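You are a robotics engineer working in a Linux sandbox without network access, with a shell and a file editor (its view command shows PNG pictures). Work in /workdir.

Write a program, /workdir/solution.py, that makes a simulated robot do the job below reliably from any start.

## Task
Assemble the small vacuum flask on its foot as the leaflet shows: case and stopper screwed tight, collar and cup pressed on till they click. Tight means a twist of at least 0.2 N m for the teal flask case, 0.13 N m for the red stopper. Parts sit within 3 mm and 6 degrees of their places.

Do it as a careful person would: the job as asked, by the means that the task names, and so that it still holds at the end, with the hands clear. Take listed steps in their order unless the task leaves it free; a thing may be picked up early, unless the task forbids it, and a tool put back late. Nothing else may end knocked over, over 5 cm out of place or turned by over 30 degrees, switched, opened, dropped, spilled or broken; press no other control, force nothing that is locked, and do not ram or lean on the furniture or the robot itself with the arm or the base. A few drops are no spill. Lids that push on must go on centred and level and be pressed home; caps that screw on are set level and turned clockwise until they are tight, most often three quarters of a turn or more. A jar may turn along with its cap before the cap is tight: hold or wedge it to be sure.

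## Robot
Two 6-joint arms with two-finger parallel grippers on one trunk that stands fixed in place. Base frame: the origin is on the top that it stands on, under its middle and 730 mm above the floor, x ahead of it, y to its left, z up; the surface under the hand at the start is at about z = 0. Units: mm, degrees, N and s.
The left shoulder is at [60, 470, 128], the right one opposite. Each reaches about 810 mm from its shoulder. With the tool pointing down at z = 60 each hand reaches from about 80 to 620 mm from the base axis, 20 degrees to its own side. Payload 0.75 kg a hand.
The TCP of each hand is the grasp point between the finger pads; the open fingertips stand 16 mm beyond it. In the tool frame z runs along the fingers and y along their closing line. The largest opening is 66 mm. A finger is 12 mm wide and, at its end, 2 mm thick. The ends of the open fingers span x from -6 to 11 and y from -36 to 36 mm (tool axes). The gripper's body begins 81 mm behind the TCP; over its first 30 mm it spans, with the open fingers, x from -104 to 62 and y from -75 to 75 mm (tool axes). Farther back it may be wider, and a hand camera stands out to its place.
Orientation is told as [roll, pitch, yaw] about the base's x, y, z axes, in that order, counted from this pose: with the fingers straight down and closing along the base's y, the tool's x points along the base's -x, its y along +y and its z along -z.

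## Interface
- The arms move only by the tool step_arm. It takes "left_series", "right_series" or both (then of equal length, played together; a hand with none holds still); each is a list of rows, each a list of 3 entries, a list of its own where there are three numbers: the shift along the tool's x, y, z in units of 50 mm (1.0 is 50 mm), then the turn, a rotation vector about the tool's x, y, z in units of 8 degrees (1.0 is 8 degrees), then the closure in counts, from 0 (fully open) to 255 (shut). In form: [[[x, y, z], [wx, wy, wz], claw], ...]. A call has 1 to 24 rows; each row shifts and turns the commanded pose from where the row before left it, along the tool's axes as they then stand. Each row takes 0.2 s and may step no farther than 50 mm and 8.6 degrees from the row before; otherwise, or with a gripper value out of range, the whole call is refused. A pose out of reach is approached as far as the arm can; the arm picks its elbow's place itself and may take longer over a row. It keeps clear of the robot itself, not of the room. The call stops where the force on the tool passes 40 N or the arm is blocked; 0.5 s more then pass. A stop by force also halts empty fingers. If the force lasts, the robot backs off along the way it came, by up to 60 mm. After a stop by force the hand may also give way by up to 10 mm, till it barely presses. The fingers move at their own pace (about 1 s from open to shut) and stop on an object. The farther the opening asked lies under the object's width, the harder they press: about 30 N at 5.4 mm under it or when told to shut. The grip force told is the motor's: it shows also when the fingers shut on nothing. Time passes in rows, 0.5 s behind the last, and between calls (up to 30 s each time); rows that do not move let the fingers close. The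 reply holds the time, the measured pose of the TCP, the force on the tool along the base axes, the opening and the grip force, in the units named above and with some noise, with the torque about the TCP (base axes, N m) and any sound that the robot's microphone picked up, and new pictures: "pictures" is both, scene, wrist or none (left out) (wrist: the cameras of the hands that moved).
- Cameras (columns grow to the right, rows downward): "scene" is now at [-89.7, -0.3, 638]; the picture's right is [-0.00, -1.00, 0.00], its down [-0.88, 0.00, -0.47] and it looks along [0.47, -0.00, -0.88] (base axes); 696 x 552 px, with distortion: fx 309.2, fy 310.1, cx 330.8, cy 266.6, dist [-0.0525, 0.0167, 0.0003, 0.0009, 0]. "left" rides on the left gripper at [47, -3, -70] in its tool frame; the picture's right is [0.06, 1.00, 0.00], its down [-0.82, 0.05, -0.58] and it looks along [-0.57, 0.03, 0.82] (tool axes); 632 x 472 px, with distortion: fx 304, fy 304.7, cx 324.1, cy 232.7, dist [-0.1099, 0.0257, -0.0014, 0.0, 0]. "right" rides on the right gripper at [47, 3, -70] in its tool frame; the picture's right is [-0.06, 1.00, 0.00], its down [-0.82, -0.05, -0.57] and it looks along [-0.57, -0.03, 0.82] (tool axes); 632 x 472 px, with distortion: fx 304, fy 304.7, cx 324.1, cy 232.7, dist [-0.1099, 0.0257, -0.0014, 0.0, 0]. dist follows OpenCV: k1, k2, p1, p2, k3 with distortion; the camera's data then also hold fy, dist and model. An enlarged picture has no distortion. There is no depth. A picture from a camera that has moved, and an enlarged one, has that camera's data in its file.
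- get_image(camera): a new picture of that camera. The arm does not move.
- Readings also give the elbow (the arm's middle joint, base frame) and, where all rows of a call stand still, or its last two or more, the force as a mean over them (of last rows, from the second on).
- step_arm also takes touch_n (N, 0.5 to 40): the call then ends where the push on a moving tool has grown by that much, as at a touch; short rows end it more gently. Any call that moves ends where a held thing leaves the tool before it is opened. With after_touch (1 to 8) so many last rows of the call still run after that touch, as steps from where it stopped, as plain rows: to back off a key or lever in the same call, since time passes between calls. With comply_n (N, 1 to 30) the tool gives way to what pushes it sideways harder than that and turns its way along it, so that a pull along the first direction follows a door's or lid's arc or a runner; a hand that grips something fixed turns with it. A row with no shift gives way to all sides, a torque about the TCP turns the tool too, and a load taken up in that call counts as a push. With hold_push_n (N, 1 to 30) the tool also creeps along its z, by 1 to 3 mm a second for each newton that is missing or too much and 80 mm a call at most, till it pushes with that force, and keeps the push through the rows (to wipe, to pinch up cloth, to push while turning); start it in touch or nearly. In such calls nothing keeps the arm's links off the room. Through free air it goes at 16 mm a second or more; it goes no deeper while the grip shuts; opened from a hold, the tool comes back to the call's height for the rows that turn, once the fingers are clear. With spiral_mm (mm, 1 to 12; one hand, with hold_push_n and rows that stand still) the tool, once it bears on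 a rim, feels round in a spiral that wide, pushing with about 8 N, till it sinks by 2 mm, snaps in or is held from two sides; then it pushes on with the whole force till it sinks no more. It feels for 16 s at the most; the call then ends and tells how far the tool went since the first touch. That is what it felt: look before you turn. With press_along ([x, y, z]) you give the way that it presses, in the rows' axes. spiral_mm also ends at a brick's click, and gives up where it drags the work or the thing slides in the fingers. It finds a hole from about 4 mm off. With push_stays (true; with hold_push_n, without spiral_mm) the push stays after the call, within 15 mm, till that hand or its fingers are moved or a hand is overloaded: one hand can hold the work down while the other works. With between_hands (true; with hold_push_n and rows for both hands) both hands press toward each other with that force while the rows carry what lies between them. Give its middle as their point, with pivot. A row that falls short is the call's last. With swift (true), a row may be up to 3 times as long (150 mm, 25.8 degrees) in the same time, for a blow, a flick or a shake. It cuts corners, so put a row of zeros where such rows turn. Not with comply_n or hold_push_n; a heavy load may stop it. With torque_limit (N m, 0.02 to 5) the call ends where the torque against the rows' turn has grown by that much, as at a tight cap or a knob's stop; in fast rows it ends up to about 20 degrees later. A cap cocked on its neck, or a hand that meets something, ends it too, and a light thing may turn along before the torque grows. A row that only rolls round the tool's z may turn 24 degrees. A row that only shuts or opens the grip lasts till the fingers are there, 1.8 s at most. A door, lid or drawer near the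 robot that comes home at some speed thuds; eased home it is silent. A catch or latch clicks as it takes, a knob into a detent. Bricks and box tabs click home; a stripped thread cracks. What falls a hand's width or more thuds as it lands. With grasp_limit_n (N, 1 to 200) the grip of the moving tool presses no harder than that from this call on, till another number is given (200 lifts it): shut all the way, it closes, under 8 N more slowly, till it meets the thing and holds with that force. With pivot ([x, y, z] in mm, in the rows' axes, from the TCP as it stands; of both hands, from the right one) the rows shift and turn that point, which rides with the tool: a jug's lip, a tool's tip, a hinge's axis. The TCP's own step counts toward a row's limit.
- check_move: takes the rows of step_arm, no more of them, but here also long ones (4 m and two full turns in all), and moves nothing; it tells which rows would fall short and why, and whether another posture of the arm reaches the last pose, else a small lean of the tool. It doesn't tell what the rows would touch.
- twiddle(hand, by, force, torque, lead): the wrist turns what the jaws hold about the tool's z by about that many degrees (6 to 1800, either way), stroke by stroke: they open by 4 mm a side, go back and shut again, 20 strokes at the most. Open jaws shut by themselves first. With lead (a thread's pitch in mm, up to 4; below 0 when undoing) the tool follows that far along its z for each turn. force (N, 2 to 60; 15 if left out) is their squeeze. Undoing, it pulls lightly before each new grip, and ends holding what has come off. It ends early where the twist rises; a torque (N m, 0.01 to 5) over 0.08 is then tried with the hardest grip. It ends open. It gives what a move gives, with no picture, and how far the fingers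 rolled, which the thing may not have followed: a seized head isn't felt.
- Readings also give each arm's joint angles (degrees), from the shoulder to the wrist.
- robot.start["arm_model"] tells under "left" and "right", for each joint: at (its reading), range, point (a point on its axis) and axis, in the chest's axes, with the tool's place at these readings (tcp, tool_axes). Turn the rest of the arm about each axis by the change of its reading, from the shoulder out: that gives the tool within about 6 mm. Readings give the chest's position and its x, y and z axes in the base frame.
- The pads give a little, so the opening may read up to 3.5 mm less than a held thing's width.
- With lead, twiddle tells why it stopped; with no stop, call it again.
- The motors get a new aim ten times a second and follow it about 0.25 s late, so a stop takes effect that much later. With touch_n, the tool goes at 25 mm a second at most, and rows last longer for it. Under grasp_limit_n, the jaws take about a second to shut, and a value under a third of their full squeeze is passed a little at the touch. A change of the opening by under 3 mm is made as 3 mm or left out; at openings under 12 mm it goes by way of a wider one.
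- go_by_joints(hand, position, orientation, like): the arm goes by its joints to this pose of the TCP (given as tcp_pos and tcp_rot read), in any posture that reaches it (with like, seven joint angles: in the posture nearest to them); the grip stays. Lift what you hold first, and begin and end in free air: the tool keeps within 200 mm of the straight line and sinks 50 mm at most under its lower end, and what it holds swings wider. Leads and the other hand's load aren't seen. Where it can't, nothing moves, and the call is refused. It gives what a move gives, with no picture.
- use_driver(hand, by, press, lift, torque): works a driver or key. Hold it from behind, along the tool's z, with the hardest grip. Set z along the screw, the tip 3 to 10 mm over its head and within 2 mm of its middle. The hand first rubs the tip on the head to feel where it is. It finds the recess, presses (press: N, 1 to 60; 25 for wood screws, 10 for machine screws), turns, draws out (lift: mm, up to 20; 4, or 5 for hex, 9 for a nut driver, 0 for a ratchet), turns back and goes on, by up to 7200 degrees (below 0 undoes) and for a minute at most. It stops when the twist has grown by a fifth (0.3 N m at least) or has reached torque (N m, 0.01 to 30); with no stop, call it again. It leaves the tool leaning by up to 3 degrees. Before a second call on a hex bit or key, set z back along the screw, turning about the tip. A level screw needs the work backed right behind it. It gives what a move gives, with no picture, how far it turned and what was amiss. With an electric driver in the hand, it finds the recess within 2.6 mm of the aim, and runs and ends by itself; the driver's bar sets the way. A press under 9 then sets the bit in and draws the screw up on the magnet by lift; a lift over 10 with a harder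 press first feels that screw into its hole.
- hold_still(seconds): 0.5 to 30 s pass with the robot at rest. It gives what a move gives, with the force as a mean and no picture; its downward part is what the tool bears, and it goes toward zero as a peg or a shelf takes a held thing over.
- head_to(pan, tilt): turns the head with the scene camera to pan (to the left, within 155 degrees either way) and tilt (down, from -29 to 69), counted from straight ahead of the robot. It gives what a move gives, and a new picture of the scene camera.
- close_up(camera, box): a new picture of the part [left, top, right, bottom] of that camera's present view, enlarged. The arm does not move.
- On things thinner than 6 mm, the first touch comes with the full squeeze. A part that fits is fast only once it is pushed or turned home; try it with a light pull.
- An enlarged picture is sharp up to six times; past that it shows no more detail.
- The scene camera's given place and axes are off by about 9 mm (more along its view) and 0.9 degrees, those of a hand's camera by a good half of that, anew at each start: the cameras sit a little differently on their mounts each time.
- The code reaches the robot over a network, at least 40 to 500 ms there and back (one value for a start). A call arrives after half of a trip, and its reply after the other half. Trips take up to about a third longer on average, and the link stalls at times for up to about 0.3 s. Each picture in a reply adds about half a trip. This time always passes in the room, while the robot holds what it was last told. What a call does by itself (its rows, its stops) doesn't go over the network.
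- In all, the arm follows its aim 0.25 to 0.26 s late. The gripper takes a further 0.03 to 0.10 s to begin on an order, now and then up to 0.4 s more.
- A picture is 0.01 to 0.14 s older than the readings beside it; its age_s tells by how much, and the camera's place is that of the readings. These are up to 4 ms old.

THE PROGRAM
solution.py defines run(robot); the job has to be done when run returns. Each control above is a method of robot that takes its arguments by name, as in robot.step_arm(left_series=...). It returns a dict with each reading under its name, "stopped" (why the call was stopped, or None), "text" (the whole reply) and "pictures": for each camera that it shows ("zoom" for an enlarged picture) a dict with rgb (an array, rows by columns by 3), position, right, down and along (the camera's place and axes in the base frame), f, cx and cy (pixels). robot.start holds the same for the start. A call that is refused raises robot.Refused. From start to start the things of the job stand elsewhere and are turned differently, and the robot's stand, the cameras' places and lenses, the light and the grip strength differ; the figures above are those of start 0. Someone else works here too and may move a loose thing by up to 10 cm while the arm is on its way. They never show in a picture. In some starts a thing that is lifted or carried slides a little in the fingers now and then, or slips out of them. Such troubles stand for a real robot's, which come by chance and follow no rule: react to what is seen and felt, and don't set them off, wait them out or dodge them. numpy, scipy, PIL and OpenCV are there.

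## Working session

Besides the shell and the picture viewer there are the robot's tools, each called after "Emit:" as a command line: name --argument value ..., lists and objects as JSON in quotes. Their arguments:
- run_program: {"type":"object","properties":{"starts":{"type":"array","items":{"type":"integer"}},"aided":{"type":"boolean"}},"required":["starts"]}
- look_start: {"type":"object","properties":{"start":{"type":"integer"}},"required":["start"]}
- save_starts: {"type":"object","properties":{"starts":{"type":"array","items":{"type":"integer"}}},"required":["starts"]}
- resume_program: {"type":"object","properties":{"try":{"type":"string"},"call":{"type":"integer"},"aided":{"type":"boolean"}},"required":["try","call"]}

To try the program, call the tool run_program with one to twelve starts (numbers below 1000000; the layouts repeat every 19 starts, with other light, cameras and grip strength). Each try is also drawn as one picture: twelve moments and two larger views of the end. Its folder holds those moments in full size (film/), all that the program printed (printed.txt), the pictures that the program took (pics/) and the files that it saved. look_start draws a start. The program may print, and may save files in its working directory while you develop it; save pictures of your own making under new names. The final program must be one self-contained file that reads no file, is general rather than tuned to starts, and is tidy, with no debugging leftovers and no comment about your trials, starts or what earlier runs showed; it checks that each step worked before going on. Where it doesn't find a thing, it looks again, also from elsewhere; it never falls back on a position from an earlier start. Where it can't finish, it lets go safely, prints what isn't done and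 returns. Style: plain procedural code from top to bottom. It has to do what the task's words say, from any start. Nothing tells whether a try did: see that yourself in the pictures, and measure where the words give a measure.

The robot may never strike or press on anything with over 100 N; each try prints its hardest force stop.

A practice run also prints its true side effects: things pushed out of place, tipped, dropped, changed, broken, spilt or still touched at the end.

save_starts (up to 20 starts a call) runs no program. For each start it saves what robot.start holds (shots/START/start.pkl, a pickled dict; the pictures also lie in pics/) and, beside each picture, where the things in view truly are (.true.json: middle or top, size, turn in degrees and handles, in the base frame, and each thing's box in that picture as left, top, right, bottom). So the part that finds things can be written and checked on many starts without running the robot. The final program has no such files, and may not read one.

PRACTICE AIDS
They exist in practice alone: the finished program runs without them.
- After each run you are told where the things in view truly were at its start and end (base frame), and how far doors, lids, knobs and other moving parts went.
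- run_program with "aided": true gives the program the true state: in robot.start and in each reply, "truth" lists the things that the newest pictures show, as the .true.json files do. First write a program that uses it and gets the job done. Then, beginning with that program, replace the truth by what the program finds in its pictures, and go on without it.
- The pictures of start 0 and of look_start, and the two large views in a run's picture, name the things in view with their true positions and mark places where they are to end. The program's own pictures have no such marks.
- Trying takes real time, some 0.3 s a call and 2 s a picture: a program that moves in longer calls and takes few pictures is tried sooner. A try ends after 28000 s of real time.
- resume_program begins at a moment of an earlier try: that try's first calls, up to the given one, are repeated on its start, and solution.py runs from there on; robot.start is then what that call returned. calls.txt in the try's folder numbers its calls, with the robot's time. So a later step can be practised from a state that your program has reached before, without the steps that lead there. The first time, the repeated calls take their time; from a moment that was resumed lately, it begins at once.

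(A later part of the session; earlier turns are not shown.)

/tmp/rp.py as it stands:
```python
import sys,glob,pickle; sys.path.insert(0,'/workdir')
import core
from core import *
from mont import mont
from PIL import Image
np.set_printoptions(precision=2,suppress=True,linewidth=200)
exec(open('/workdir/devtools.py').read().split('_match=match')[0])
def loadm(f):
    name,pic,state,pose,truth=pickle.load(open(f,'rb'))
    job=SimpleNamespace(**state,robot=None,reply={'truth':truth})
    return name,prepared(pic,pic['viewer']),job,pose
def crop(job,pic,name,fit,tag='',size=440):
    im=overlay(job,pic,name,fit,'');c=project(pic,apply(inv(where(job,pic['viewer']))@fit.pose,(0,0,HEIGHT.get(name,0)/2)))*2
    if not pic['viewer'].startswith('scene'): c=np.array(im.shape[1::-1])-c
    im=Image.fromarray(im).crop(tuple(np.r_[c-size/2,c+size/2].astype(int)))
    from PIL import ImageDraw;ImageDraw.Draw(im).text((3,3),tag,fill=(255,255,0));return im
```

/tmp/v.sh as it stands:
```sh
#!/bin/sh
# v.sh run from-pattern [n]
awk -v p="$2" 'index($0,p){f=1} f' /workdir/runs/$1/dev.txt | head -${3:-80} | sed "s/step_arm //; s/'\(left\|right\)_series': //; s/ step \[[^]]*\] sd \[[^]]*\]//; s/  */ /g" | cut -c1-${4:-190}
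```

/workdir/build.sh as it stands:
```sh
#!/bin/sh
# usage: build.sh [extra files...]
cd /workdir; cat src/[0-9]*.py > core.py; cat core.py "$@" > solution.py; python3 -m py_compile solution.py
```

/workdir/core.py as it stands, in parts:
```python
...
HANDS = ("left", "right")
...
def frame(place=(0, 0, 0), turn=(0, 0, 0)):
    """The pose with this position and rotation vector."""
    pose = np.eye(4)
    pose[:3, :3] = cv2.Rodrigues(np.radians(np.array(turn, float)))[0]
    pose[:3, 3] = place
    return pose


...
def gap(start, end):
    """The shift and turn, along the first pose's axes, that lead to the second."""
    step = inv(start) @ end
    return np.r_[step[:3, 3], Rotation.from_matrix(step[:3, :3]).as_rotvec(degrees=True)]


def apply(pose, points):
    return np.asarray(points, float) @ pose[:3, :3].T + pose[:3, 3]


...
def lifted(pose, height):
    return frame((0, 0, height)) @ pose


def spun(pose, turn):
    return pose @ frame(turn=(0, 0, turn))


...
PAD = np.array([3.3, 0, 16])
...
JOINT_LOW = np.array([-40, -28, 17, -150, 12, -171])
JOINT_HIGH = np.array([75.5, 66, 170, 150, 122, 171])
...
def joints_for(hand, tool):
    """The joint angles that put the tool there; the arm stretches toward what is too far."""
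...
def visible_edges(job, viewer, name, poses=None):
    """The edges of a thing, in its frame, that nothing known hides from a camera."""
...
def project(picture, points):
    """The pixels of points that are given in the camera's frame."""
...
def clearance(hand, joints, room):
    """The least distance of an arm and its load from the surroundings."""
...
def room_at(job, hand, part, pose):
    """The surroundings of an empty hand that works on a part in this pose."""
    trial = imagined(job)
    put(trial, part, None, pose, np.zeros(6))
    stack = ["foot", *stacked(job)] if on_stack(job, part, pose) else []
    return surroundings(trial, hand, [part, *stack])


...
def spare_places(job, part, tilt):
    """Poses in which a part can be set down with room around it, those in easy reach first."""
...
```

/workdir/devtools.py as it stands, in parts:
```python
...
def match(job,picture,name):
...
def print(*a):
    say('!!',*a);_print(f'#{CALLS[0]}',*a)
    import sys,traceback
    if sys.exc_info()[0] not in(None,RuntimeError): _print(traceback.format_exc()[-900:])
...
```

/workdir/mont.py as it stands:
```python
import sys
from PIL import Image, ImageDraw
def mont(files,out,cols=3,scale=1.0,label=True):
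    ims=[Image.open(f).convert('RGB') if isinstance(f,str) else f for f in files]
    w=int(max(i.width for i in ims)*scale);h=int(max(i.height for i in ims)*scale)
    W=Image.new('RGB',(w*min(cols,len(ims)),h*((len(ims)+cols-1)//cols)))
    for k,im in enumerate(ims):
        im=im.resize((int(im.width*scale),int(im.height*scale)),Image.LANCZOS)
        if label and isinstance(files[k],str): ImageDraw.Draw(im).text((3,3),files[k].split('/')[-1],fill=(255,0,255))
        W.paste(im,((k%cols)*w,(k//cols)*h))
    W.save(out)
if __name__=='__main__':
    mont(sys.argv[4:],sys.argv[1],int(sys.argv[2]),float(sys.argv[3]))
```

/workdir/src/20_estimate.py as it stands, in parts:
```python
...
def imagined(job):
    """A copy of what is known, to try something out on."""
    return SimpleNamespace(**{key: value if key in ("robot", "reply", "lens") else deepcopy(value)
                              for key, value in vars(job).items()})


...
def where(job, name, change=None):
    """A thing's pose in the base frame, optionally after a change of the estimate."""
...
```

```bash
cd /workdir; ls runs/034_start4 | grep -v "^m[0-9]" | head -30; grep -n "!!\|^> mount\|LOST" runs/034_start4/dev.txt | head -40; /tmp/v.sh 034_start4 "> mount liner" 100 170
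```

```text
calls.txt
dev.txt
film
film.png
pics
printed.txt
solution.py
state009.pkl
state084.pkl
state116.pkl
state160.pkl
state209.pkl
state251.pkl
48:> mount cushion
107:> mount liner
124:!! Trouble: the liner sits badly in the fingers.
147:> mount liner
210:> mount ring
279:> mount seal
343:> mount case
375:!! Trouble: the case sits badly in the fingers.
378:!! Trouble: there is no place to put the case down.
381:!! Trouble: there is no place to put the case down.
384:!! Trouble: there is no place to put the case down.
387:!! Trouble: there is no place to put the case down.
390:!! Trouble: there is no place to put the case down.
393:!! Trouble: there is no place to put the case down.
396:!! Trouble: there is no place to put the case down.
399:!! Trouble: there is no place to put the case down.
402:!! Trouble: there is no place to put the case down.
405:!! Trouble: there is no place to put the case down.
408:!! Trouble: there is no place to put the case down.
411:!! Trouble: there is no place to put the case down.
414:!! Trouble: there is no place to put the case down.
417:!! Trouble: there is no place to put the case down.
420:!! Trouble: there is no place to put the case down.
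423:!! Trouble: there is no place to put the case down.
426:!! Trouble: there is no place to put the case down.
429:!! Trouble: there is no place to put the case down.
432:!! Trouble: there is no place to put the case down.
435:!! Trouble: there is no place to put the case down.
437:!! Trouble: there is no place to put the case down.
439:!! Trouble: there is no place to put the case down.
441:!! Trouble: there is no place to put the case down.
443:!! Trouble: there is no place to put the case down.
445:!! Trouble: there is no place to put the case down.
447:!! Trouble: there is no place to put the case down.
449:!! Trouble: there is no place to put the case down.
451:!! Trouble: there is no place to put the case down.
453:!! Trouble: there is no place to put the case down.
455:!! Trouble: there is no place to put the case down.
457:!! Trouble: there is no place to put the case down.
459:!! Trouble: there is no place to put the case down.
> mount liner
> way_to_seat liner
< way_to_seat part=liner tilt=-70 width=47 shut=0 opening=65 back=90 cost=0.9 hand=left turn=180 cpu 1.1
> pick
 #85 176.0s l {2} at [250.7 467.9 284.2] F [0.5, 0.3, -0.6] open 66.0 grip 0.0 
 #86 178.3s l {8} at [348.4 325. 114.7] F [-0.1, -1.8, 1.1] open 66.0 grip 0.1 
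 025@87 left liner share 0.61 n 225 surprise 1.3 est-true [2.13 0.07 0.06] tilt 90.1/90
 #88 180.8s l {3} at [353.1 318. 90.1] F [1.4, -0.5, 0.6] open 66.0 grip 0.1 
 026@89 left liner share 0.70 n 223 surprise 1.1 est-true [1.95 0.4 0.2 ] tilt 90.1/90
 #90 184.1s l {7} at [369.8 303.8 28. ] F [-0.8, 1.3, 0.4] open 66.0 grip 0.0 
 #91 185.1s l {1} at [370.4 303.4 26. ] F [-1.6, 0.5, 0.8] open 66.0 grip 0.0 
 #92 185.9s l {1} at [372.6 303.4 26.9] F [0.6, -1.4, -0.3] open 66.0 grip 0.2 
 #93 186.8s l {1} at [371.8 305. 25.9] F [1.9, -1.5, -0.5] open 66.0 grip 0.0 
 #94 188.7s l {2, 'grasp_limit_n': 25} at [370.9 306.3 25.6] F [1.2, -0.7, 0.4] open 44.3 grip 22.4 
 027@95 left liner share 0.54 n 208 surprise 1.6 est-true [1.76 0.34 0.82] tilt 90.8/90
 #96 192.0s l {4} at [370.3 306.5 57.8] F [-0.4, 0.7, -2.2] open 46.1 grip 0.1 
 028@97 left liner share 0.30 n 199 surprise 5.4 est-true [ 2.54 7.64 -2.22] tilt 80.8/65
!! Trouble: the liner sits badly in the fingers.
> lay_out
 #98 199.1s l {21} at [260.4 298.4 59.3] F [0.9, -0.2, -0.4] open 44.9 grip 25.1 
 029@99 left liner share 0.28 n 208 surprise 4.9 est-true [ 6.17 -1.44 -2.47] tilt 78.6/65
> lower left liner 0 10
 #100 202.2s l {2} at [261.2 297.5 50.3] F [1.1, 0.7, 3.4] open 44.8 grip 24.7 
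 #101 203.2s l {2} at [261. 297.5 44.3] F [0.6, 0.1, 2.5] open 44.8 grip 24.6 
 #102 204.2s l {1} at [261.3 297.4 39.2] F [2.7, 0.0, 3.4] open 44.8 grip 24.8 
 #103 205.0s l {1} at [261.3 297.4 35.8] F [0.8, 0.8, 2.6] open 44.8 grip 23.7 
 #104 205.9s l {1} at [260.8 297.7 32.6] F [1.3, 0.4, 2.4] open 44.8 grip 23.9 
 #105 206.8s l {1} at [261.3 297.4 30. ] F [0.3, 0.4, 1.4] open 44.7 grip 24.0 
 #106 207.7s l {1} at [261.4 297.3 26.6] F [0.8, 1.0, 4.2] open 44.7 grip 24.0 
 #107 208.6s l {1} at [261.5 297.2 26.5] F [-0.1, 4.8, 15.8] open 44.7 grip 24.2 
< lower 0.9702422485351434 cpu 0.0
 #108 209.5s go_by_joints l {} at [261.4 297.1 26.6] F [-0.8, -1.0, 0.5] open 44.7 grip 23.8 
 #109 211.0s l {2} at [261.5 297.2 26.7] F [-0.4, -1.6, -0.4] open 65.7 grip 0.1 
 #110 212.6s l {5} at [270.8 308.6 67.5] F [-0.4, 0.2, -3.1] open 65.7 grip 0.1 
 #111 217.7s l {21} at [250.8 470.2 280. ] F [0.2, -0.3, -1.6] open 65.7 grip 0.1 
< lay_out None cpu 1.3
> survey
> look_closer liner
< look_closer None cpu 0.5
< survey None cpu 1.7
> mount liner
> way_to_seat liner
< way_to_seat part=liner tilt=-50 width=47 shut=0 opening=65 back=90 cost=1.3 hand=left turn=180 cpu 0.8
> pick
 #117 222.6s l {2} at [251. 470.8 281.7] F [0.6, -0.1, -2.0] open 65.7 grip 0.1 
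 #118 227.7s l {21} at [306.5 339.6 97.1] F [-0.2, -0.3, 1.6] open 65.7 grip 0.0 
 030@119 left liner share 0.64 n 225 surprise 1.1 est-true [-0.29 0.32 -0.92] tilt 89.9/90
 #120 230.2s l {3} at [295.3 328.5 80.5] F [0.7, -0.8, 1.0] open 65.7 grip 0.1 
 031@121 left liner share 0.63 n 225 surprise 0.9 est-true [ 0.05 -0.05 -0.58] tilt 89.9/90
 #122 233.5s l {7} at [262.4 298.9 29.3] F [0.6, -0.6, 1.8] open 65.7 grip 0.0 
 #123 234.4s l {1} at [261.7 297. 26.2] F [0.1, -0.4, 1.1] open 65.7 grip 0.1 
 #124 235.3s l {1} at [261.4 298.7 26.8] F [-1.6, -0.1, -0.1] open 65.7 grip 0.0 
 #125 236.2s l {1} at [263.1 298.5 26.2] F [0.4, 0.3, -0.6] open 65.7 grip 0.0 
 #126 237.1s l {1} at [263.3 298. 26.6] F [0.7, 0.7, -2.0] open 65.7 grip 0.0 
 #127 239.0s l {2, 'grasp_limit_n': 25} at [262.4 297.7 27.4] F [0.3, -0.3, -0.1] open 45.5 grip 23.0 
 032@128 left liner share 0.68 n 219 surprise 0.5 est-true [1.43 0.85 0.45] tilt 89.4/90
 #129 242.9s l {4} at [261.2 298.5 59.7] F [-0.7, 0.3, -3.8] open 45.5 grip 22.9 
 033@130 left liner share 0.65 n 220 surprise 1.0 est-true [ 1.91 0.55 -0.07] tilt 89.4/90
< pick None cpu 2.6
> insert
 #131 250.3s l {24} at [250.2 109.6 165.1] F [-1.9, 2.1, -1.0] open 45.5 grip 22.5 
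 #132 252.2s l {6} at [225.2 52.1 159.3] F [-1.7, 2.9, -2.0] open 45.5 grip 22.9 
 034@133 left liner share 0.70 n 220 surprise 0.6 est-true [ 1.39 -0.36 2.08] tilt 0.7/0
 035@133 left foot share 0.85 n 269 surprise 2.0 est-true [ 3.16 0.51 -2.56] tilt 0.4/0
 036@133 left cushion share 0.62 n 302 surprise 0.7 est-true [0.18 0.03 0.93] tilt 0.3/0
 #134 255.9s l {2} at seat+[ 1.5 -1.4 33.2] 0.4deg F [-1.4, 0.6, -1.8] open 45.5 grip 22.6 
 #135 256.8s l {1} at seat+[ 1.9 0.9 27.2] 0.5deg F [0.5, 0.2, 0.7] open 45.5 grip 22.7 
> lower left liner 18.5 1.2
 #136 257.7s l {1} at seat+[-1.5 1.9 24.8] 0.6deg F [-2.0, 0.9, 0.1] open 45.5 grip 23.0 
 #137 258.6s l {1} at seat+[-1.3 1.8 24.8] 0.6deg F [-0.7, 1.5, -0.9] open 45.5 grip 22.8 
 #138 259.4s l {1} at seat+[ 1.3 -2.1 25.9] 0.5deg F [1.1, -0.2, 1.2] open 45.5 grip 22.3 
 #139 260.3s l {1} at seat+[ 0.3 0.9 24.5] 0.3deg F [-0.7, -0.2, 0.3] open 45.5 grip 23.1 
 #140 261.2s l {1} at seat+[ 0.3 1.1 22.2] 0.4deg F [0.3, -0.2, -0.3] open 45.5 grip 22.3 
 #141 262.1s l {1} at seat+[ 1.3 1.7 18. ] 0.2deg F [1.0, -1.1, 0.0] open 45.5 grip 23.1 
< lower 17.998820252990512 cpu 0.0
 037@142 left liner share 0.73 n 221 surprise 0.9 est-true [-0.21 -0.08 2.15] tilt 0.3/1
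 038@142 left foot share 0.92 n 122 surprise 0.6 est-true [ 0.44 0.27 -3.16] tilt 0.1/0
> lower left liner 15.0 0.8
 #143 264.7s l {1} at seat+[ 0.2 0.7 18.9] 0.6deg F [0.6, -0.5, 0.6] open 45.5 grip 23.0 
 #144 265.6s l {1} at seat+[-0.2 0.2 16. ] 0.7deg F [0.9, -0.6, 0.4] open 45.5 grip 22.4 
 #145 266.5s l {1} at seat+[-0.2 0.4 14.4] 0.7deg F [0.0, -0.7, -0.1] open 45.5 grip 23.1 
< lower 14.376791621773023 cpu 0.0
> lower left liner -1 1.2
 #146 267.4s l {1} at seat+[-0.2 0.3 10.7] 0.7deg F [0.4, -0.1, 0.4] open 45.5 grip 22.0 
 #147 268.3s l {1} at seat+[0. 0.7 7.5] 0.6deg F [0.6, -1.0, 0.5] open 45.5 grip 22.5 
 #148 269.2s l {1} at seat+[-0.1 0.6 4.9] 0.6deg F [0.8, -0.3, 1.1] open 45.5 grip 22.7 
 #149 270.1s l {1} at seat+[ 0.9 -0. 2. ] 0.6deg F [1.1, 0.5, 1.1] open 45.5 grip 22.6 
 #150 271.0s l {1} at seat+[ 0. -1.7 2. ] 1.0deg F [0.2, -0.5, 5.5] open 45.5 grip 23.0 
 #151 271.9s l {1} at seat+[-0.4 -2.8 1.7] 1.3deg F [-1.2, 2.1, 7.9] open 45.5 grip 23.2 
< lower 1.6833008393479787 cpu 0.0
 #152 272.8s go_by_joints l {} at seat+[-0.7 -3.3 1.8] 1.4deg F [-0.9, 0.0, 1.8] open 45.4 grip 23.1 
 #153 274.3s l {2} at [254.3 80.6 128.1] F [-0.5, 0.8, -1.5] open 65.5 grip 0.1 
 #154 275.9s l {5} at [276.8 107.3 154. ] F [-0.2, -0.7, -2.1] open 65.5 grip 0.2 
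> inspect left liner 0
 040@155 left foot share 0.79 n 262 surprise 1.1 est-true [ 0.12 0.02 -2.83] tilt 0.0/0
 041@155 left liner share 0.66 n 226 surprise 2.0 est-true [-0.01 -0.12 1.28] tilt 0.2/0
SEATED liner 0 True [ 0.7 -0.9 0.9] 0.3 ([252.0, 79.0, 99.0], 0)
< inspect None cpu 1.7
< insert None cpu 4.2
 #156 282.0s l {13} at [251.9 470.1 278.9] F [2.9, 0.0, 1.7] open 65.5 grip 0.1 
```

```bash
cd /workdir; /tmp/v.sh 034_start4 "> mount case" 48 190; tail -30 runs/034_start4/dev.txt | cut -c1-200
```

```text
> mount case
> way_to_seat case
< way_to_seat part=case tilt=-90 width=59 shut=0 opening=66 back=90 cost=3.0 hand=right turn=160 cpu 0.4
> pick
 #252 402.2s r {2} at [ 246.8 -470.2 279.9] F [-0.3, 0.0, 0.7] open 65.7 grip 0.0 
 #253 405.3s r {12} at [ 111.8 -201.8 118.5] F [0.2, 0.1, 1.3] open 65.7 grip 0.0 
 070@254 right case share 0.70 n 434 surprise 1.1 est-true [ 8.07 -6.25 6.11] tilt 89.9/90
 #255 407.9s r {3} at [ 105.6 -196.4 95. ] F [-0.4, 0.2, 0.8] open 65.7 grip 0.0 
 071@256 right case share 0.71 n 427 surprise 1.1 est-true [ 8.14 -6.84 5.82] tilt 89.9/90
 #257 411.1s r {7} at [ 86.9 -183.6 34.6] F [0.3, -0.6, 2.2] open 65.7 grip 0.0 
 #258 412.0s r {1} at [ 86.3 -182.8 31. ] F [-0.3, -0.5, 0.9] open 65.7 grip 0.1 
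 #259 413.8s r {2, 'grasp_limit_n': 200} at [ 86. -182.9 30.2] F [-0.6, -1.2, 3.9] open 56.2 grip 32.6 
 072@260 right case share 0.65 n 371 surprise 1.0 est-true [ 8.25 -7.28 5.86] tilt 90.0/90
 #261 416.8s r {4} at [ 85.1 -183.7 61.9] F [0.1, 0.2, -3.3] open 56.8 grip 33.2 
 073@262 right case share 0.73 n 392 surprise 1.5 est-true [ 8.89 -5.08 5.94] tilt 80.4/80
< pick None cpu 1.9
> insert
 #263 424.4s r {24} at [190.1 47.1 338.6] F [-1.6, -3.1, -2.6] open 56.8 grip 33.1 
 074@264 right case share 0.71 n 391 surprise 0.3 est-true [ -0.92 -11.53 1.33] tilt 0.4/0
 075@264 right foot share 0.61 n 59 surprise 1.9 est-true [ 3.51 1.55 -2.73] tilt 0.5/0
 076@264 right ring share 0.85 n 160 surprise 1.7 est-true [-0.89 -0.18 1.23] tilt 1.2/0
 077@264 right seal share 0.70 n 290 surprise 1.2 est-true [-1.65 -0.76 2.02] tilt 0.4/0
 #265 428.4s r {3} at seat+[ 0.1 -2.4 176.5] 0.5deg F [-2.5, -3.1, -2.4] open 55.7 grip 33.0 
 #266 429.3s r {1} at seat+[ 1.8 -1.1 172.8] 0.7deg F [0.0, 0.9, 0.5] open 55.8 grip 33.0 
> lower right case 165 1.2
 #267 430.2s r {1} at seat+[ 0.1 0.5 171.4] 0.4deg F [-1.2, -1.5, -1.8] open 55.8 grip 32.5 
 #268 431.1s r {1} at seat+[ 0.1 -0.1 167.1] 0.3deg F [-0.2, 0.2, 0.0] open 55.8 grip 33.3 
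 #269 432.0s r {1} at seat+[ 0.5 0.2 163.7] 0.3deg F [0.4, -0.1, 0.8] open 55.8 grip 33.5 
< lower 163.68148834970827 cpu 0.0
 078@270 right case share 0.49 n 387 surprise 0.8 est-true [ -4.06 -11.05 -0. ] tilt 0.7/1
 079@270 right foot share 0.81 n 90 surprise 1.5 est-true [-0.99 -0.44 -3.3 ] tilt 0.0/0
 080@270 right ring share 0.68 n 28 surprise 1.6 est-true [-0.89 -0.09 1.6 ] tilt 1.2/0
!! Trouble: the case sits badly in the fingers.
 #271 435.1s r {2} at seat+[ 0.7 0.3 171.6] 0.8deg F [-1.4, -0.5, -2.6] open 55.8 grip 33.0 
> lay_out
!! Trouble: there is no place to put the case down.
 #272 438.6s r {1} at seat+[ -0.1 0.2 181.8] 0.6deg F [-1.1, -0.8, -3.0] open 55.8 grip 33.1 
> lay_out
!! Trouble: there is no place to put the case down.
 #273 442.3s r {2} at seat+[ -0. -0. 192.9] 0.6deg F [-0.6, 0.2, -1.8] open 55.8 grip 32.9 
> lay_out
!! Trouble: there is no place to put the case down.
 #274 445.8s r {1} at seat+[ 0.8 -0.4 201.8] 0.6deg F [-0.8, -0.8, -2.2] open 55.8 grip 32.8 
> lay_out
!! Trouble: there is no place to put the case down.
 #275 449.6s r {2} at seat+[ 0.6 -2. 212.9] 0.6deg F [-3.2, -3.4, -3.3] open 55.7 grip 32.5 
> lay_out
!! Trouble: there is no place to put the case down.
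  #299 539.8s step_arm r {'right_series': 1} at seat+[ -1.3 -12.8 273.5] 3.2deg F [3.9, 4.0, 3.1] open 55.7 grip 33.1  
  #300 540.7s step_arm r {'right_series': 1} at seat+[ -0.6 -12.7 269.6] 3.2deg F [4.5, 3.6, 2.1] open 55.7 grip 32.6  
  #301 541.7s step_arm r {'right_series': 1} at seat+[ -1.  -12.6 265. ] 3.2deg F [3.6, 4.4, 1.6] open 55.7 grip 33.1  
  #302 542.6s step_arm r {'right_series': 1} at seat+[ -0.8 -12.4 260. ] 3.1deg F [4.6, 4.8, 2.1] open 55.7 grip 32.8  
  #303 543.5s step_arm r {'right_series': 1} at seat+[ -0.8 -12.3 254.5] 3.1deg F [3.1, 5.5, 1.9] open 55.7 grip 32.8  
  #304 544.3s step_arm r {'right_series': 1} at seat+[ -0.2 -13.3 246.9] 3.4deg F [4.2, 4.7, 1.6] open 55.7 grip 33.4  
  #305 545.4s step_arm r {'right_series': 1} at seat+[ -0.  -12.8 240.8] 3.4deg F [3.2, 4.9, 1.5] open 55.7 grip 33.5  
  #306 546.3s step_arm r {'right_series': 1} at seat+[  0.7 -12.7 237.8] 3.4deg F [3.0, 4.4, 1.0] open 55.7 grip 33.4  
  #307 547.1s step_arm r {'right_series': 1} at seat+[  1.2 -13.3 231.5] 3.8deg F [4.6, 4.3, 0.9] open 55.7 grip 33.3  
  #308 548.0s step_arm r {'right_series': 1} at seat+[  0.9 -13.2 226.7] 3.7deg F [3.6, 4.1, 0.9] open 55.7 grip 33.1  
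  #309 548.9s step_arm r {'right_series': 1} at seat+[  0.8 -13.5 222.5] 3.7deg F [3.0, 4.0, 0.9] open 55.7 grip 32.4  
  #310 549.8s step_arm r {'right_series': 1} at seat+[  1.2 -13.2 216.7] 3.7deg F [2.7, 4.8, 0.4] open 55.7 grip 33.4  
  #311 550.7s step_arm r {'right_series': 1} at seat+[  1.2 -13.5 210.8] 3.7deg F [3.4, 4.2, 0.3] open 55.7 grip 33.0  
  #312 551.8s step_arm r {'right_series': 1} at seat+[  1.7 -13.7 205.2] 3.8deg F [4.0, 3.9, 1.9] open 55.7 grip 32.5  
  #313 552.7s step_arm r {'right_series': 1} at seat+[  1.4 -14.  199.4] 3.9deg F [3.7, 3.9, 0.5] open 55.7 grip 32.7  
  #314 553.6s step_arm r {'right_series': 1} at seat+[  1.8 -14.  194.6] 4.0deg F [3.1, 3.1, 0.0] open 55.7 grip 33.2  
  #315 554.5s step_arm r {'right_series': 1} at seat+[  2.2 -14.6 190.6] 4.1deg F [2.9, 4.3, 0.1] open 55.7 grip 33.1  
  #316 555.4s step_arm r {'right_series': 1} at seat+[  2.3 -14.3 186. ] 4.2deg F [3.8, 4.8, 1.1] open 55.7 grip 33.0  
  #317 556.2s step_arm r {'right_series': 1} at seat+[  1.9 -14.3 182. ] 4.0deg F [3.4, 4.1, 0.4] open 55.7 grip 32.9  
  #318 557.1s step_arm r {'right_series': 1} at seat+[  2.5 -14.  179. ] 4.0deg F [3.0, 4.3, -0.5] open 55.7 grip 32.7  
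  #319 558.0s step_arm r {'right_series': 1} at seat+[  1.7 -14.7 173.9] 4.0deg F [3.1, 4.5, -0.1] open 55.7 grip 33.1  
  #320 558.9s step_arm r {'right_series': 1} at seat+[  2.4 -14.2 169.7] 3.9deg F [3.2, 3.3, 0.0] open 55.7 grip 32.8  
  #321 559.8s step_arm r {'right_series': 1} at seat+[  2.5 -14.1 165. ] 3.9deg F [0.9, 1.1, -0.6] open 55.7 grip 32.6  
  #322 560.7s step_arm r {'right_series': 1} at seat+[  2.8 -14.2 161.6] 3.8deg F [1.7, 2.8, 1.0] open 55.7 grip 33.0  
  #323 561.7s step_arm r {'right_series': 1} at seat+[  2.3 -11.2 160.7] 2.9deg F [2.1, 3.2, 5.5] open 55.7 grip 32.7  
  #324 562.6s step_arm r {'right_series': 1} at seat+[  1.8 -10.5 160.5] 2.7deg F [1.2, 2.4, 7.7] open 55.7 grip 33.0  
  #325 563.5s go_by_joints r {} at seat+[  1.3 -10.6 160.8] 2.7deg F [0.3, -1.9, 0.4] open 55.7 grip 33.2  
  #326 564.8s step_arm r {'right_series': 2} at [248.5  73.5 318.2] F [-1.9, -1.4, -1.0] open 65.7 grip 0.1  heard: thud
  #327 566.4s step_arm r {'right_series': 5} at [270.3  35.9 324.2] F [2.9, 4.1, -0.3] open 65.7 grip 0.1  
!! Not done: case, collar, stopper, cup.
```

View /workdir/runs/034_start4/film.png

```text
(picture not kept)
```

```bash
cd /workdir; python3 mont.py /tmp/a.png 2 0.55 runs/034_start4/m074_case.jpg runs/034_start4/m078_case.jpg
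```

```text
(no output)
```

View /tmp/a.png

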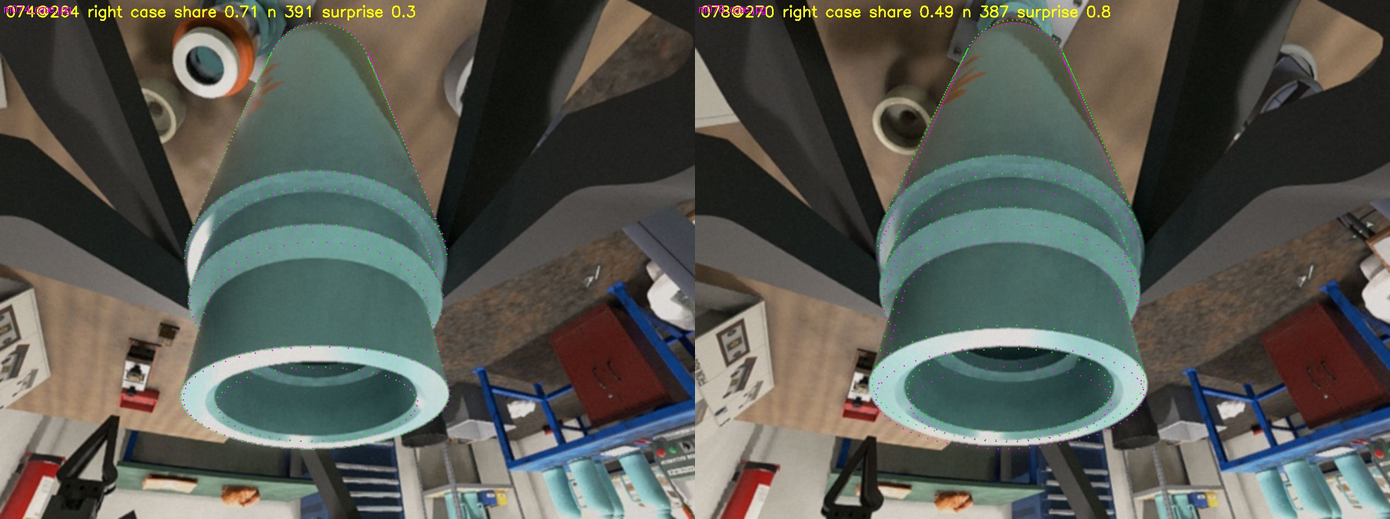

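```bash
cd /workdir; ./build.sh devtools.py; cat > /tmp/a1.py <<'E'
exec(open('/tmp/rp.py').read())
name,pic,job,pose=loadm('runs/034_start4/m078_case.pkl')
print(job.pose['case'][:3,3],job.opening)
fit=match(job,pic,name);print(fit.share,fit.count,fit.step,fit.surprise)
print(np.sqrt(job.cover[job.slot['case'],job.slot['case']]))
ims=[crop(job,pic,name,fit,size=900)]
# random restarts
rng=np.random.default_rng(0)
res=[]
for k in range(30):
    t=imagined(job)
    d=rng.normal(size=6)*[2,1,3,1,3,1]
    t.pose[name]=frame(PAD/2)@frame(d[:3],d[3:])@inv(frame(PAD/2))@t.pose[name]
    f=match(t,pic,name);res.append((f.share,gap(where(job,name),f.pose),t,f))
res.sort(key=lambda r:-r[0])
for r in res[:8]: print(round(r[0],2),r[1],gap(inv(where(job,'right'))@where(job,name),inv(where(job,'right'))@r[3].pose))
ims.append(crop(res[0][2],pic,name,res[0][3],size=900))
W=Image.new('RGB',(1800,900));[W.paste(i,(900*k,0)) for k,i in enumerate(ims)];W.save('/tmp/a.png')
E
python3 /tmp/a1.py
```

```text
[-137.59   -2.84   24.31] {'left': 27.4, 'right': 55.8}
0.48578811369509045 387 [ 1.09 -0.53 -1.38 -0.23  0.36 -0.11] 0.7990293821261266
[19.79  7.42  3.21  3.    8.    4.69]
0.69 [ 0.09 -0.44 -0.14 -0.18  0.95 -2.09] [ 0.09 -0.44 -0.14 -0.18  0.95 -2.09]
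0.69 [ 0.08 -0.43 -0.15 -0.16  0.95 -0.31] [ 0.08 -0.43 -0.15 -0.16  0.95 -0.31]
0.68 [ 0.11 -0.44 -0.14 -0.18  0.94 -1.52] [ 0.11 -0.44 -0.14 -0.18  0.94 -1.52]
0.68 [ 0.1  -0.44 -0.14 -0.17  0.95 -0.89] [ 0.1  -0.44 -0.14 -0.17  0.95 -0.89]
0.51 [ 0.39 -0.63 -1.47 -0.29  0.62 -1.09] [ 0.39 -0.63 -1.47 -0.29  0.62 -1.09]
0.51 [ 0.14 -0.56 -1.48 -0.24  0.72  3.61] [ 0.14 -0.56 -1.48 -0.24  0.72  3.61]
0.51 [ 0.16 -0.54 -1.5  -0.29  0.68 -4.73] [ 0.16 -0.54 -1.5  -0.29  0.68 -4.73]
0.5 [ 0.18 -0.51 -1.53 -0.32  0.66 -0.17] [ 0.18 -0.51 -1.53 -0.32  0.66 -0.17]
```

View /tmp/a.png

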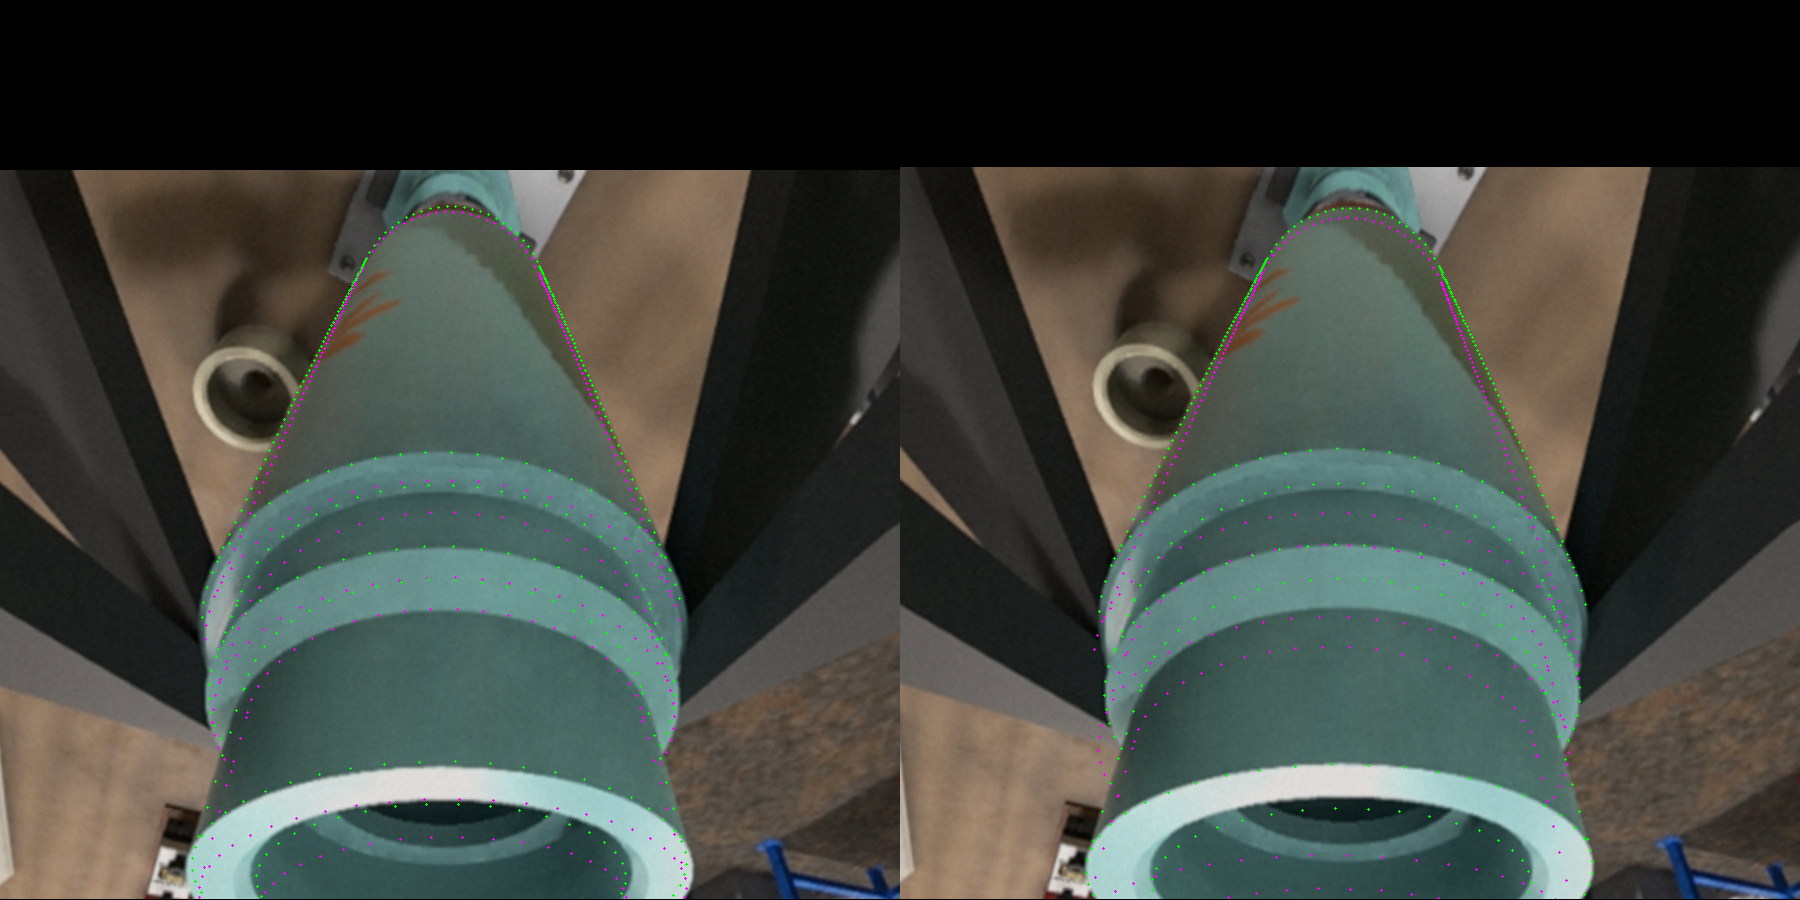

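```bash
cd /workdir; cat > /tmp/a2.py <<'E'
exec(open('/tmp/rp.py').read())
name,pic,job,pose=loadm('runs/034_start4/m078_case.pkl')
g=job.grasp;print(g.tilt,g.hand,g.turn)
grip=inv(job.pose['case']);print(grip.round(2));print(g.tool.round(2))
hand=g.hand
for tilt in (90,80,75,70,180):
  print(tilt)
  for place in islice(spare_places(job,'case',tilt),4):
    goal=lifted(place,4)
    room=room_at(job,hand,'case',goal);room.opening=g.opening
    out=[]
    for turn in range(0,360,10):
        tool=spun(goal,turn)@grip
        if tool[2,3]>100 or tool[2,2]<-.3:
            j=joints_for(hand,tool)
            out.append((turn,round(clearance(hand,j,room)),bool((j>JOINT_LOW).all() and (j<JOINT_HIGH).all())))
    print(place[:3,3].round(),out[:20])
E
python3 /tmp/a2.py
```

```text
-90 right 160
[[ -0.16   0.01  -0.99   1.72]
 [ -0.02   1.     0.01   0.04]
 [  0.99   0.02  -0.16 139.74]
 [  0.     0.     0.     1.  ]]
[[ -0.    0.   -1.    2. ]
 [  0.    1.    0.    0. ]
 [  1.    0.   -0.  138.7]
 [  0.    0.    0.    1. ]]
90
[178. 218.  30.] [(110, -17, False), (120, -22, False), (130, -19, False), (140, -20, False), (150, -21, False), (160, -21, False), (170, -21, False), (180, -22, False), (190, -21, False), (200, -22, False), (210, -21, False), (220, -19, False), (230, -22, False), (240, -20, False), (250, -19, False)]
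[302. 342.  30.] [(110, -14, False), (120, -21, False), (130, -26, False), (140, -31, False), (150, -20, False), (160, -13, False), (170, -12, False), (180, -7, False), (190, -7, False), (200, -9, False), (210, -12, False), (220, -12, False), (230, -10, False), (240, -4, False), (250, -3, False)]
[192. 320.  30.] [(110, -27, False), (120, -29, False), (130, -33, False), (140, -33, False), (150, -33, False), (160, -26, False), (170, -22, False), (180, -18, False), (190, -20, False), (200, -17, False), (210, -20, False), (220, -13, False), (230, -12, False), (240, -20, False), (250, -21, False)]
[218. 258.  30.] [(110, -19, False), (120, -22, False), (130, -22, False), (140, -23, False), (150, -24, False), (160, -24, False), (170, -21, False), (180, -23, False), (190, -22, False), (200, -22, False), (210, -22, False), (220, -20, False), (230, -22, False), (240, -21, False), (250, -21, False)]
80
[179. 219.  29.] [(110, -21, False), (120, -19, False), (130, -18, False), (140, -20, False), (150, -21, False), (160, -20, False), (170, -21, False), (180, -15, False), (190, -17, False), (200, -22, False), (210, -19, False), (220, -21, False), (230, -20, False), (240, -19, False), (250, -19, False)]
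[301. 341.  29.] [(110, -17, False), (120, -22, False), (130, -19, False), (140, -20, False), (150, -15, False), (160, -21, False), (170, -20, False), (180, -16, False), (190, -21, False), (200, -13, False), (210, -4, False), (220, 2, False), (230, 7, False), (240, 6, False), (250, 11, False)]
[193. 320.  29.] [(110, -23, False), (120, -25, False), (130, -26, False), (140, -25, False), (150, -21, False), (160, -15, False), (170, -19, False), (180, -21, False), (190, -18, False), (200, -21, False), (210, -21, False), (220, -18, False), (230, -20, False), (240, -20, False), (250, -19, False)]
[219. 259.  29.] [(110, -18, False), (120, -18, False), (130, -20, False), (140, -19, False), (150, -20, False), (160, -19, False), (170, -20, False), (180, -14, False), (190, -22, False), (200, -18, False), (210, -22, False), (220, -21, False), (230, -18, False), (240, -18, False), (250, -18, False)]
75
[180. 220.  28.] [(110, -21, False), (120, -21, False), (130, -18, False), (140, -18, False), (150, -22, False), (160, -22, False), (170, -21, False), (180, -21, False), (190, -19, False), (200, -20, False), (210, -22, False), (220, -21, False), (230, -22, False), (240, -19, False), (250, -21, False)]
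[300. 340.  28.] [(110, -19, False), (120, -19, False), (130, -19, False), (140, -22, False), (150, -20, False), (160, -18, False), (170, -16, False), (180, -17, False), (190, -19, False), (200, -12, False), (210, -5, False), (220, 0, False), (230, 7, False), (240, 14, False), (250, 18, False)]
[195. 320.  28.] [(110, -22, False), (120, -21, False), (130, -21, False), (140, -20, False), (150, -20, False), (160, -18, False), (170, -17, False), (180, -21, False), (190, -17, False), (200, -20, False), (210, -22, False), (220, -20, False), (230, -17, False), (240, -14, False), (250, -16, False)]
[220. 260.  28.] [(110, -15, False), (120, -20, False), (130, -21, False), (140, -20, False), (150, -18, False), (160, -15, False), (170, -23, False), (180, -21, False), (190, -20, False), (200, -22, False), (210, -20, False), (220, -17, False), (230, -17, False), (240, -20, False), (250, -21, False)]
70
[182. 222.  28.] [(110, -22, False), (120, -19, False), (130, -20, False), (140, -15, False), (150, -20, False), (160, -20, False), (170, -18, False), (180, -21, False), (190, -19, False), (200, -21, False), (210, -21, False), (220, -17, False), (230, -17, False), (240, -16, False), (250, -21, False)]
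[298. 338.  28.] [(110, -18, False), (120, -21, False), (130, -18, False), (140, -19, False), (150, -19, False), (160, -21, False), (170, -16, False), (180, -15, False), (190, -15, False), (200, -9, False), (210, -5, False), (220, -1, False), (230, 4, False), (240, 12, False), (250, 21, False)]
[197. 320.  28.] [(110, -19, False), (120, -20, False), (130, -23, False), (140, -22, False), (150, -23, False), (160, -22, False), (170, -20, False), (180, -18, False), (190, -21, False), (200, -23, False), (210, -21, False), (220, -14, False), (230, -16, False), (240, -12, False), (250, -6, False)]
[222. 262.  28.] [(110, -14, False), (120, -19, False), (130, -20, False), (140, -18, False), (150, -21, False), (160, -19, False), (170, -18, False), (180, -22, False), (190, -19, False), (200, -21, False), (210, -17, False), (220, -18, False), (230, -19, False), (240, -19, False), (250, -20, False)]
180
[240. 280. 176.] []
[240. 280. 176.] []
[240. 280. 176.] []
[240. 280. 176.] []
```

```bash
cd /workdir; cat > /tmp/a3.py <<'E'
exec(open('/tmp/rp.py').read())
import sys
fs=sorted(glob.glob('runs/033_start6/m*_case.pkl'))
print(fs)
ims=[]
for f in [fs[1],fs[2],fs[-4],fs[-1]]:
    name,pic,job,pose=loadm(f)
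    fit=match(job,pic,name)
    c=project(pic,apply(inv(where(job,pic['viewer']))@fit.pose,(0,0,160)))
    k=4
    im=cv2.resize(pic['rgb'],None,fx=k,fy=k,interpolation=cv2.INTER_CUBIC)
    poses={o:where(job,o) for o in (*HANDS,*job.pose)};poses[name]=fit.pose
    P,T=visible_edges(job,pic['viewer'],name,poses)
    for u in project(pic,apply(inv(poses[pic['viewer']])@fit.pose,P)): cv2.circle(im,tuple(int(round(v*k+k/2-.5)) for v in u),1,(255,0,0),-1)
    ims.append(Image.fromarray(im).crop(tuple(np.r_[c*k-400,c*k+400].astype(int))).rotate(180).resize((700,700)))
W=Image.new('RGB',(1400,1400));[W.paste(i,(700*(k%2),700*(k//2))) for k,i in enumerate(ims)];W.save('/tmp/a.png')
E
python3 /tmp/a3.py
```

```text
['runs/033_start6/m065_case.pkl', 'runs/033_start6/m066_case.pkl', 'runs/033_start6/m067_case.pkl', 'runs/033_start6/m068_case.pkl', 'runs/033_start6/m069_case.pkl', 'runs/033_start6/m073_case.pkl', 'runs/033_start6/m077_case.pkl', 'runs/033_start6/m081_case.pkl', 'runs/033_start6/m086_case.pkl', 'runs/033_start6/m087_case.pkl', 'runs/033_start6/m088_case.pkl', 'runs/033_start6/m090_case.pkl', 'runs/033_start6/m092_case.pkl', 'runs/033_start6/m094_case.pkl', 'runs/033_start6/m096_case.pkl', 'runs/033_start6/m098_case.pkl', 'runs/033_start6/m106_case.pkl', 'runs/033_start6/m110_case.pkl', 'runs/033_start6/m123_case.pkl', 'runs/033_start6/m127_case.pkl']
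```

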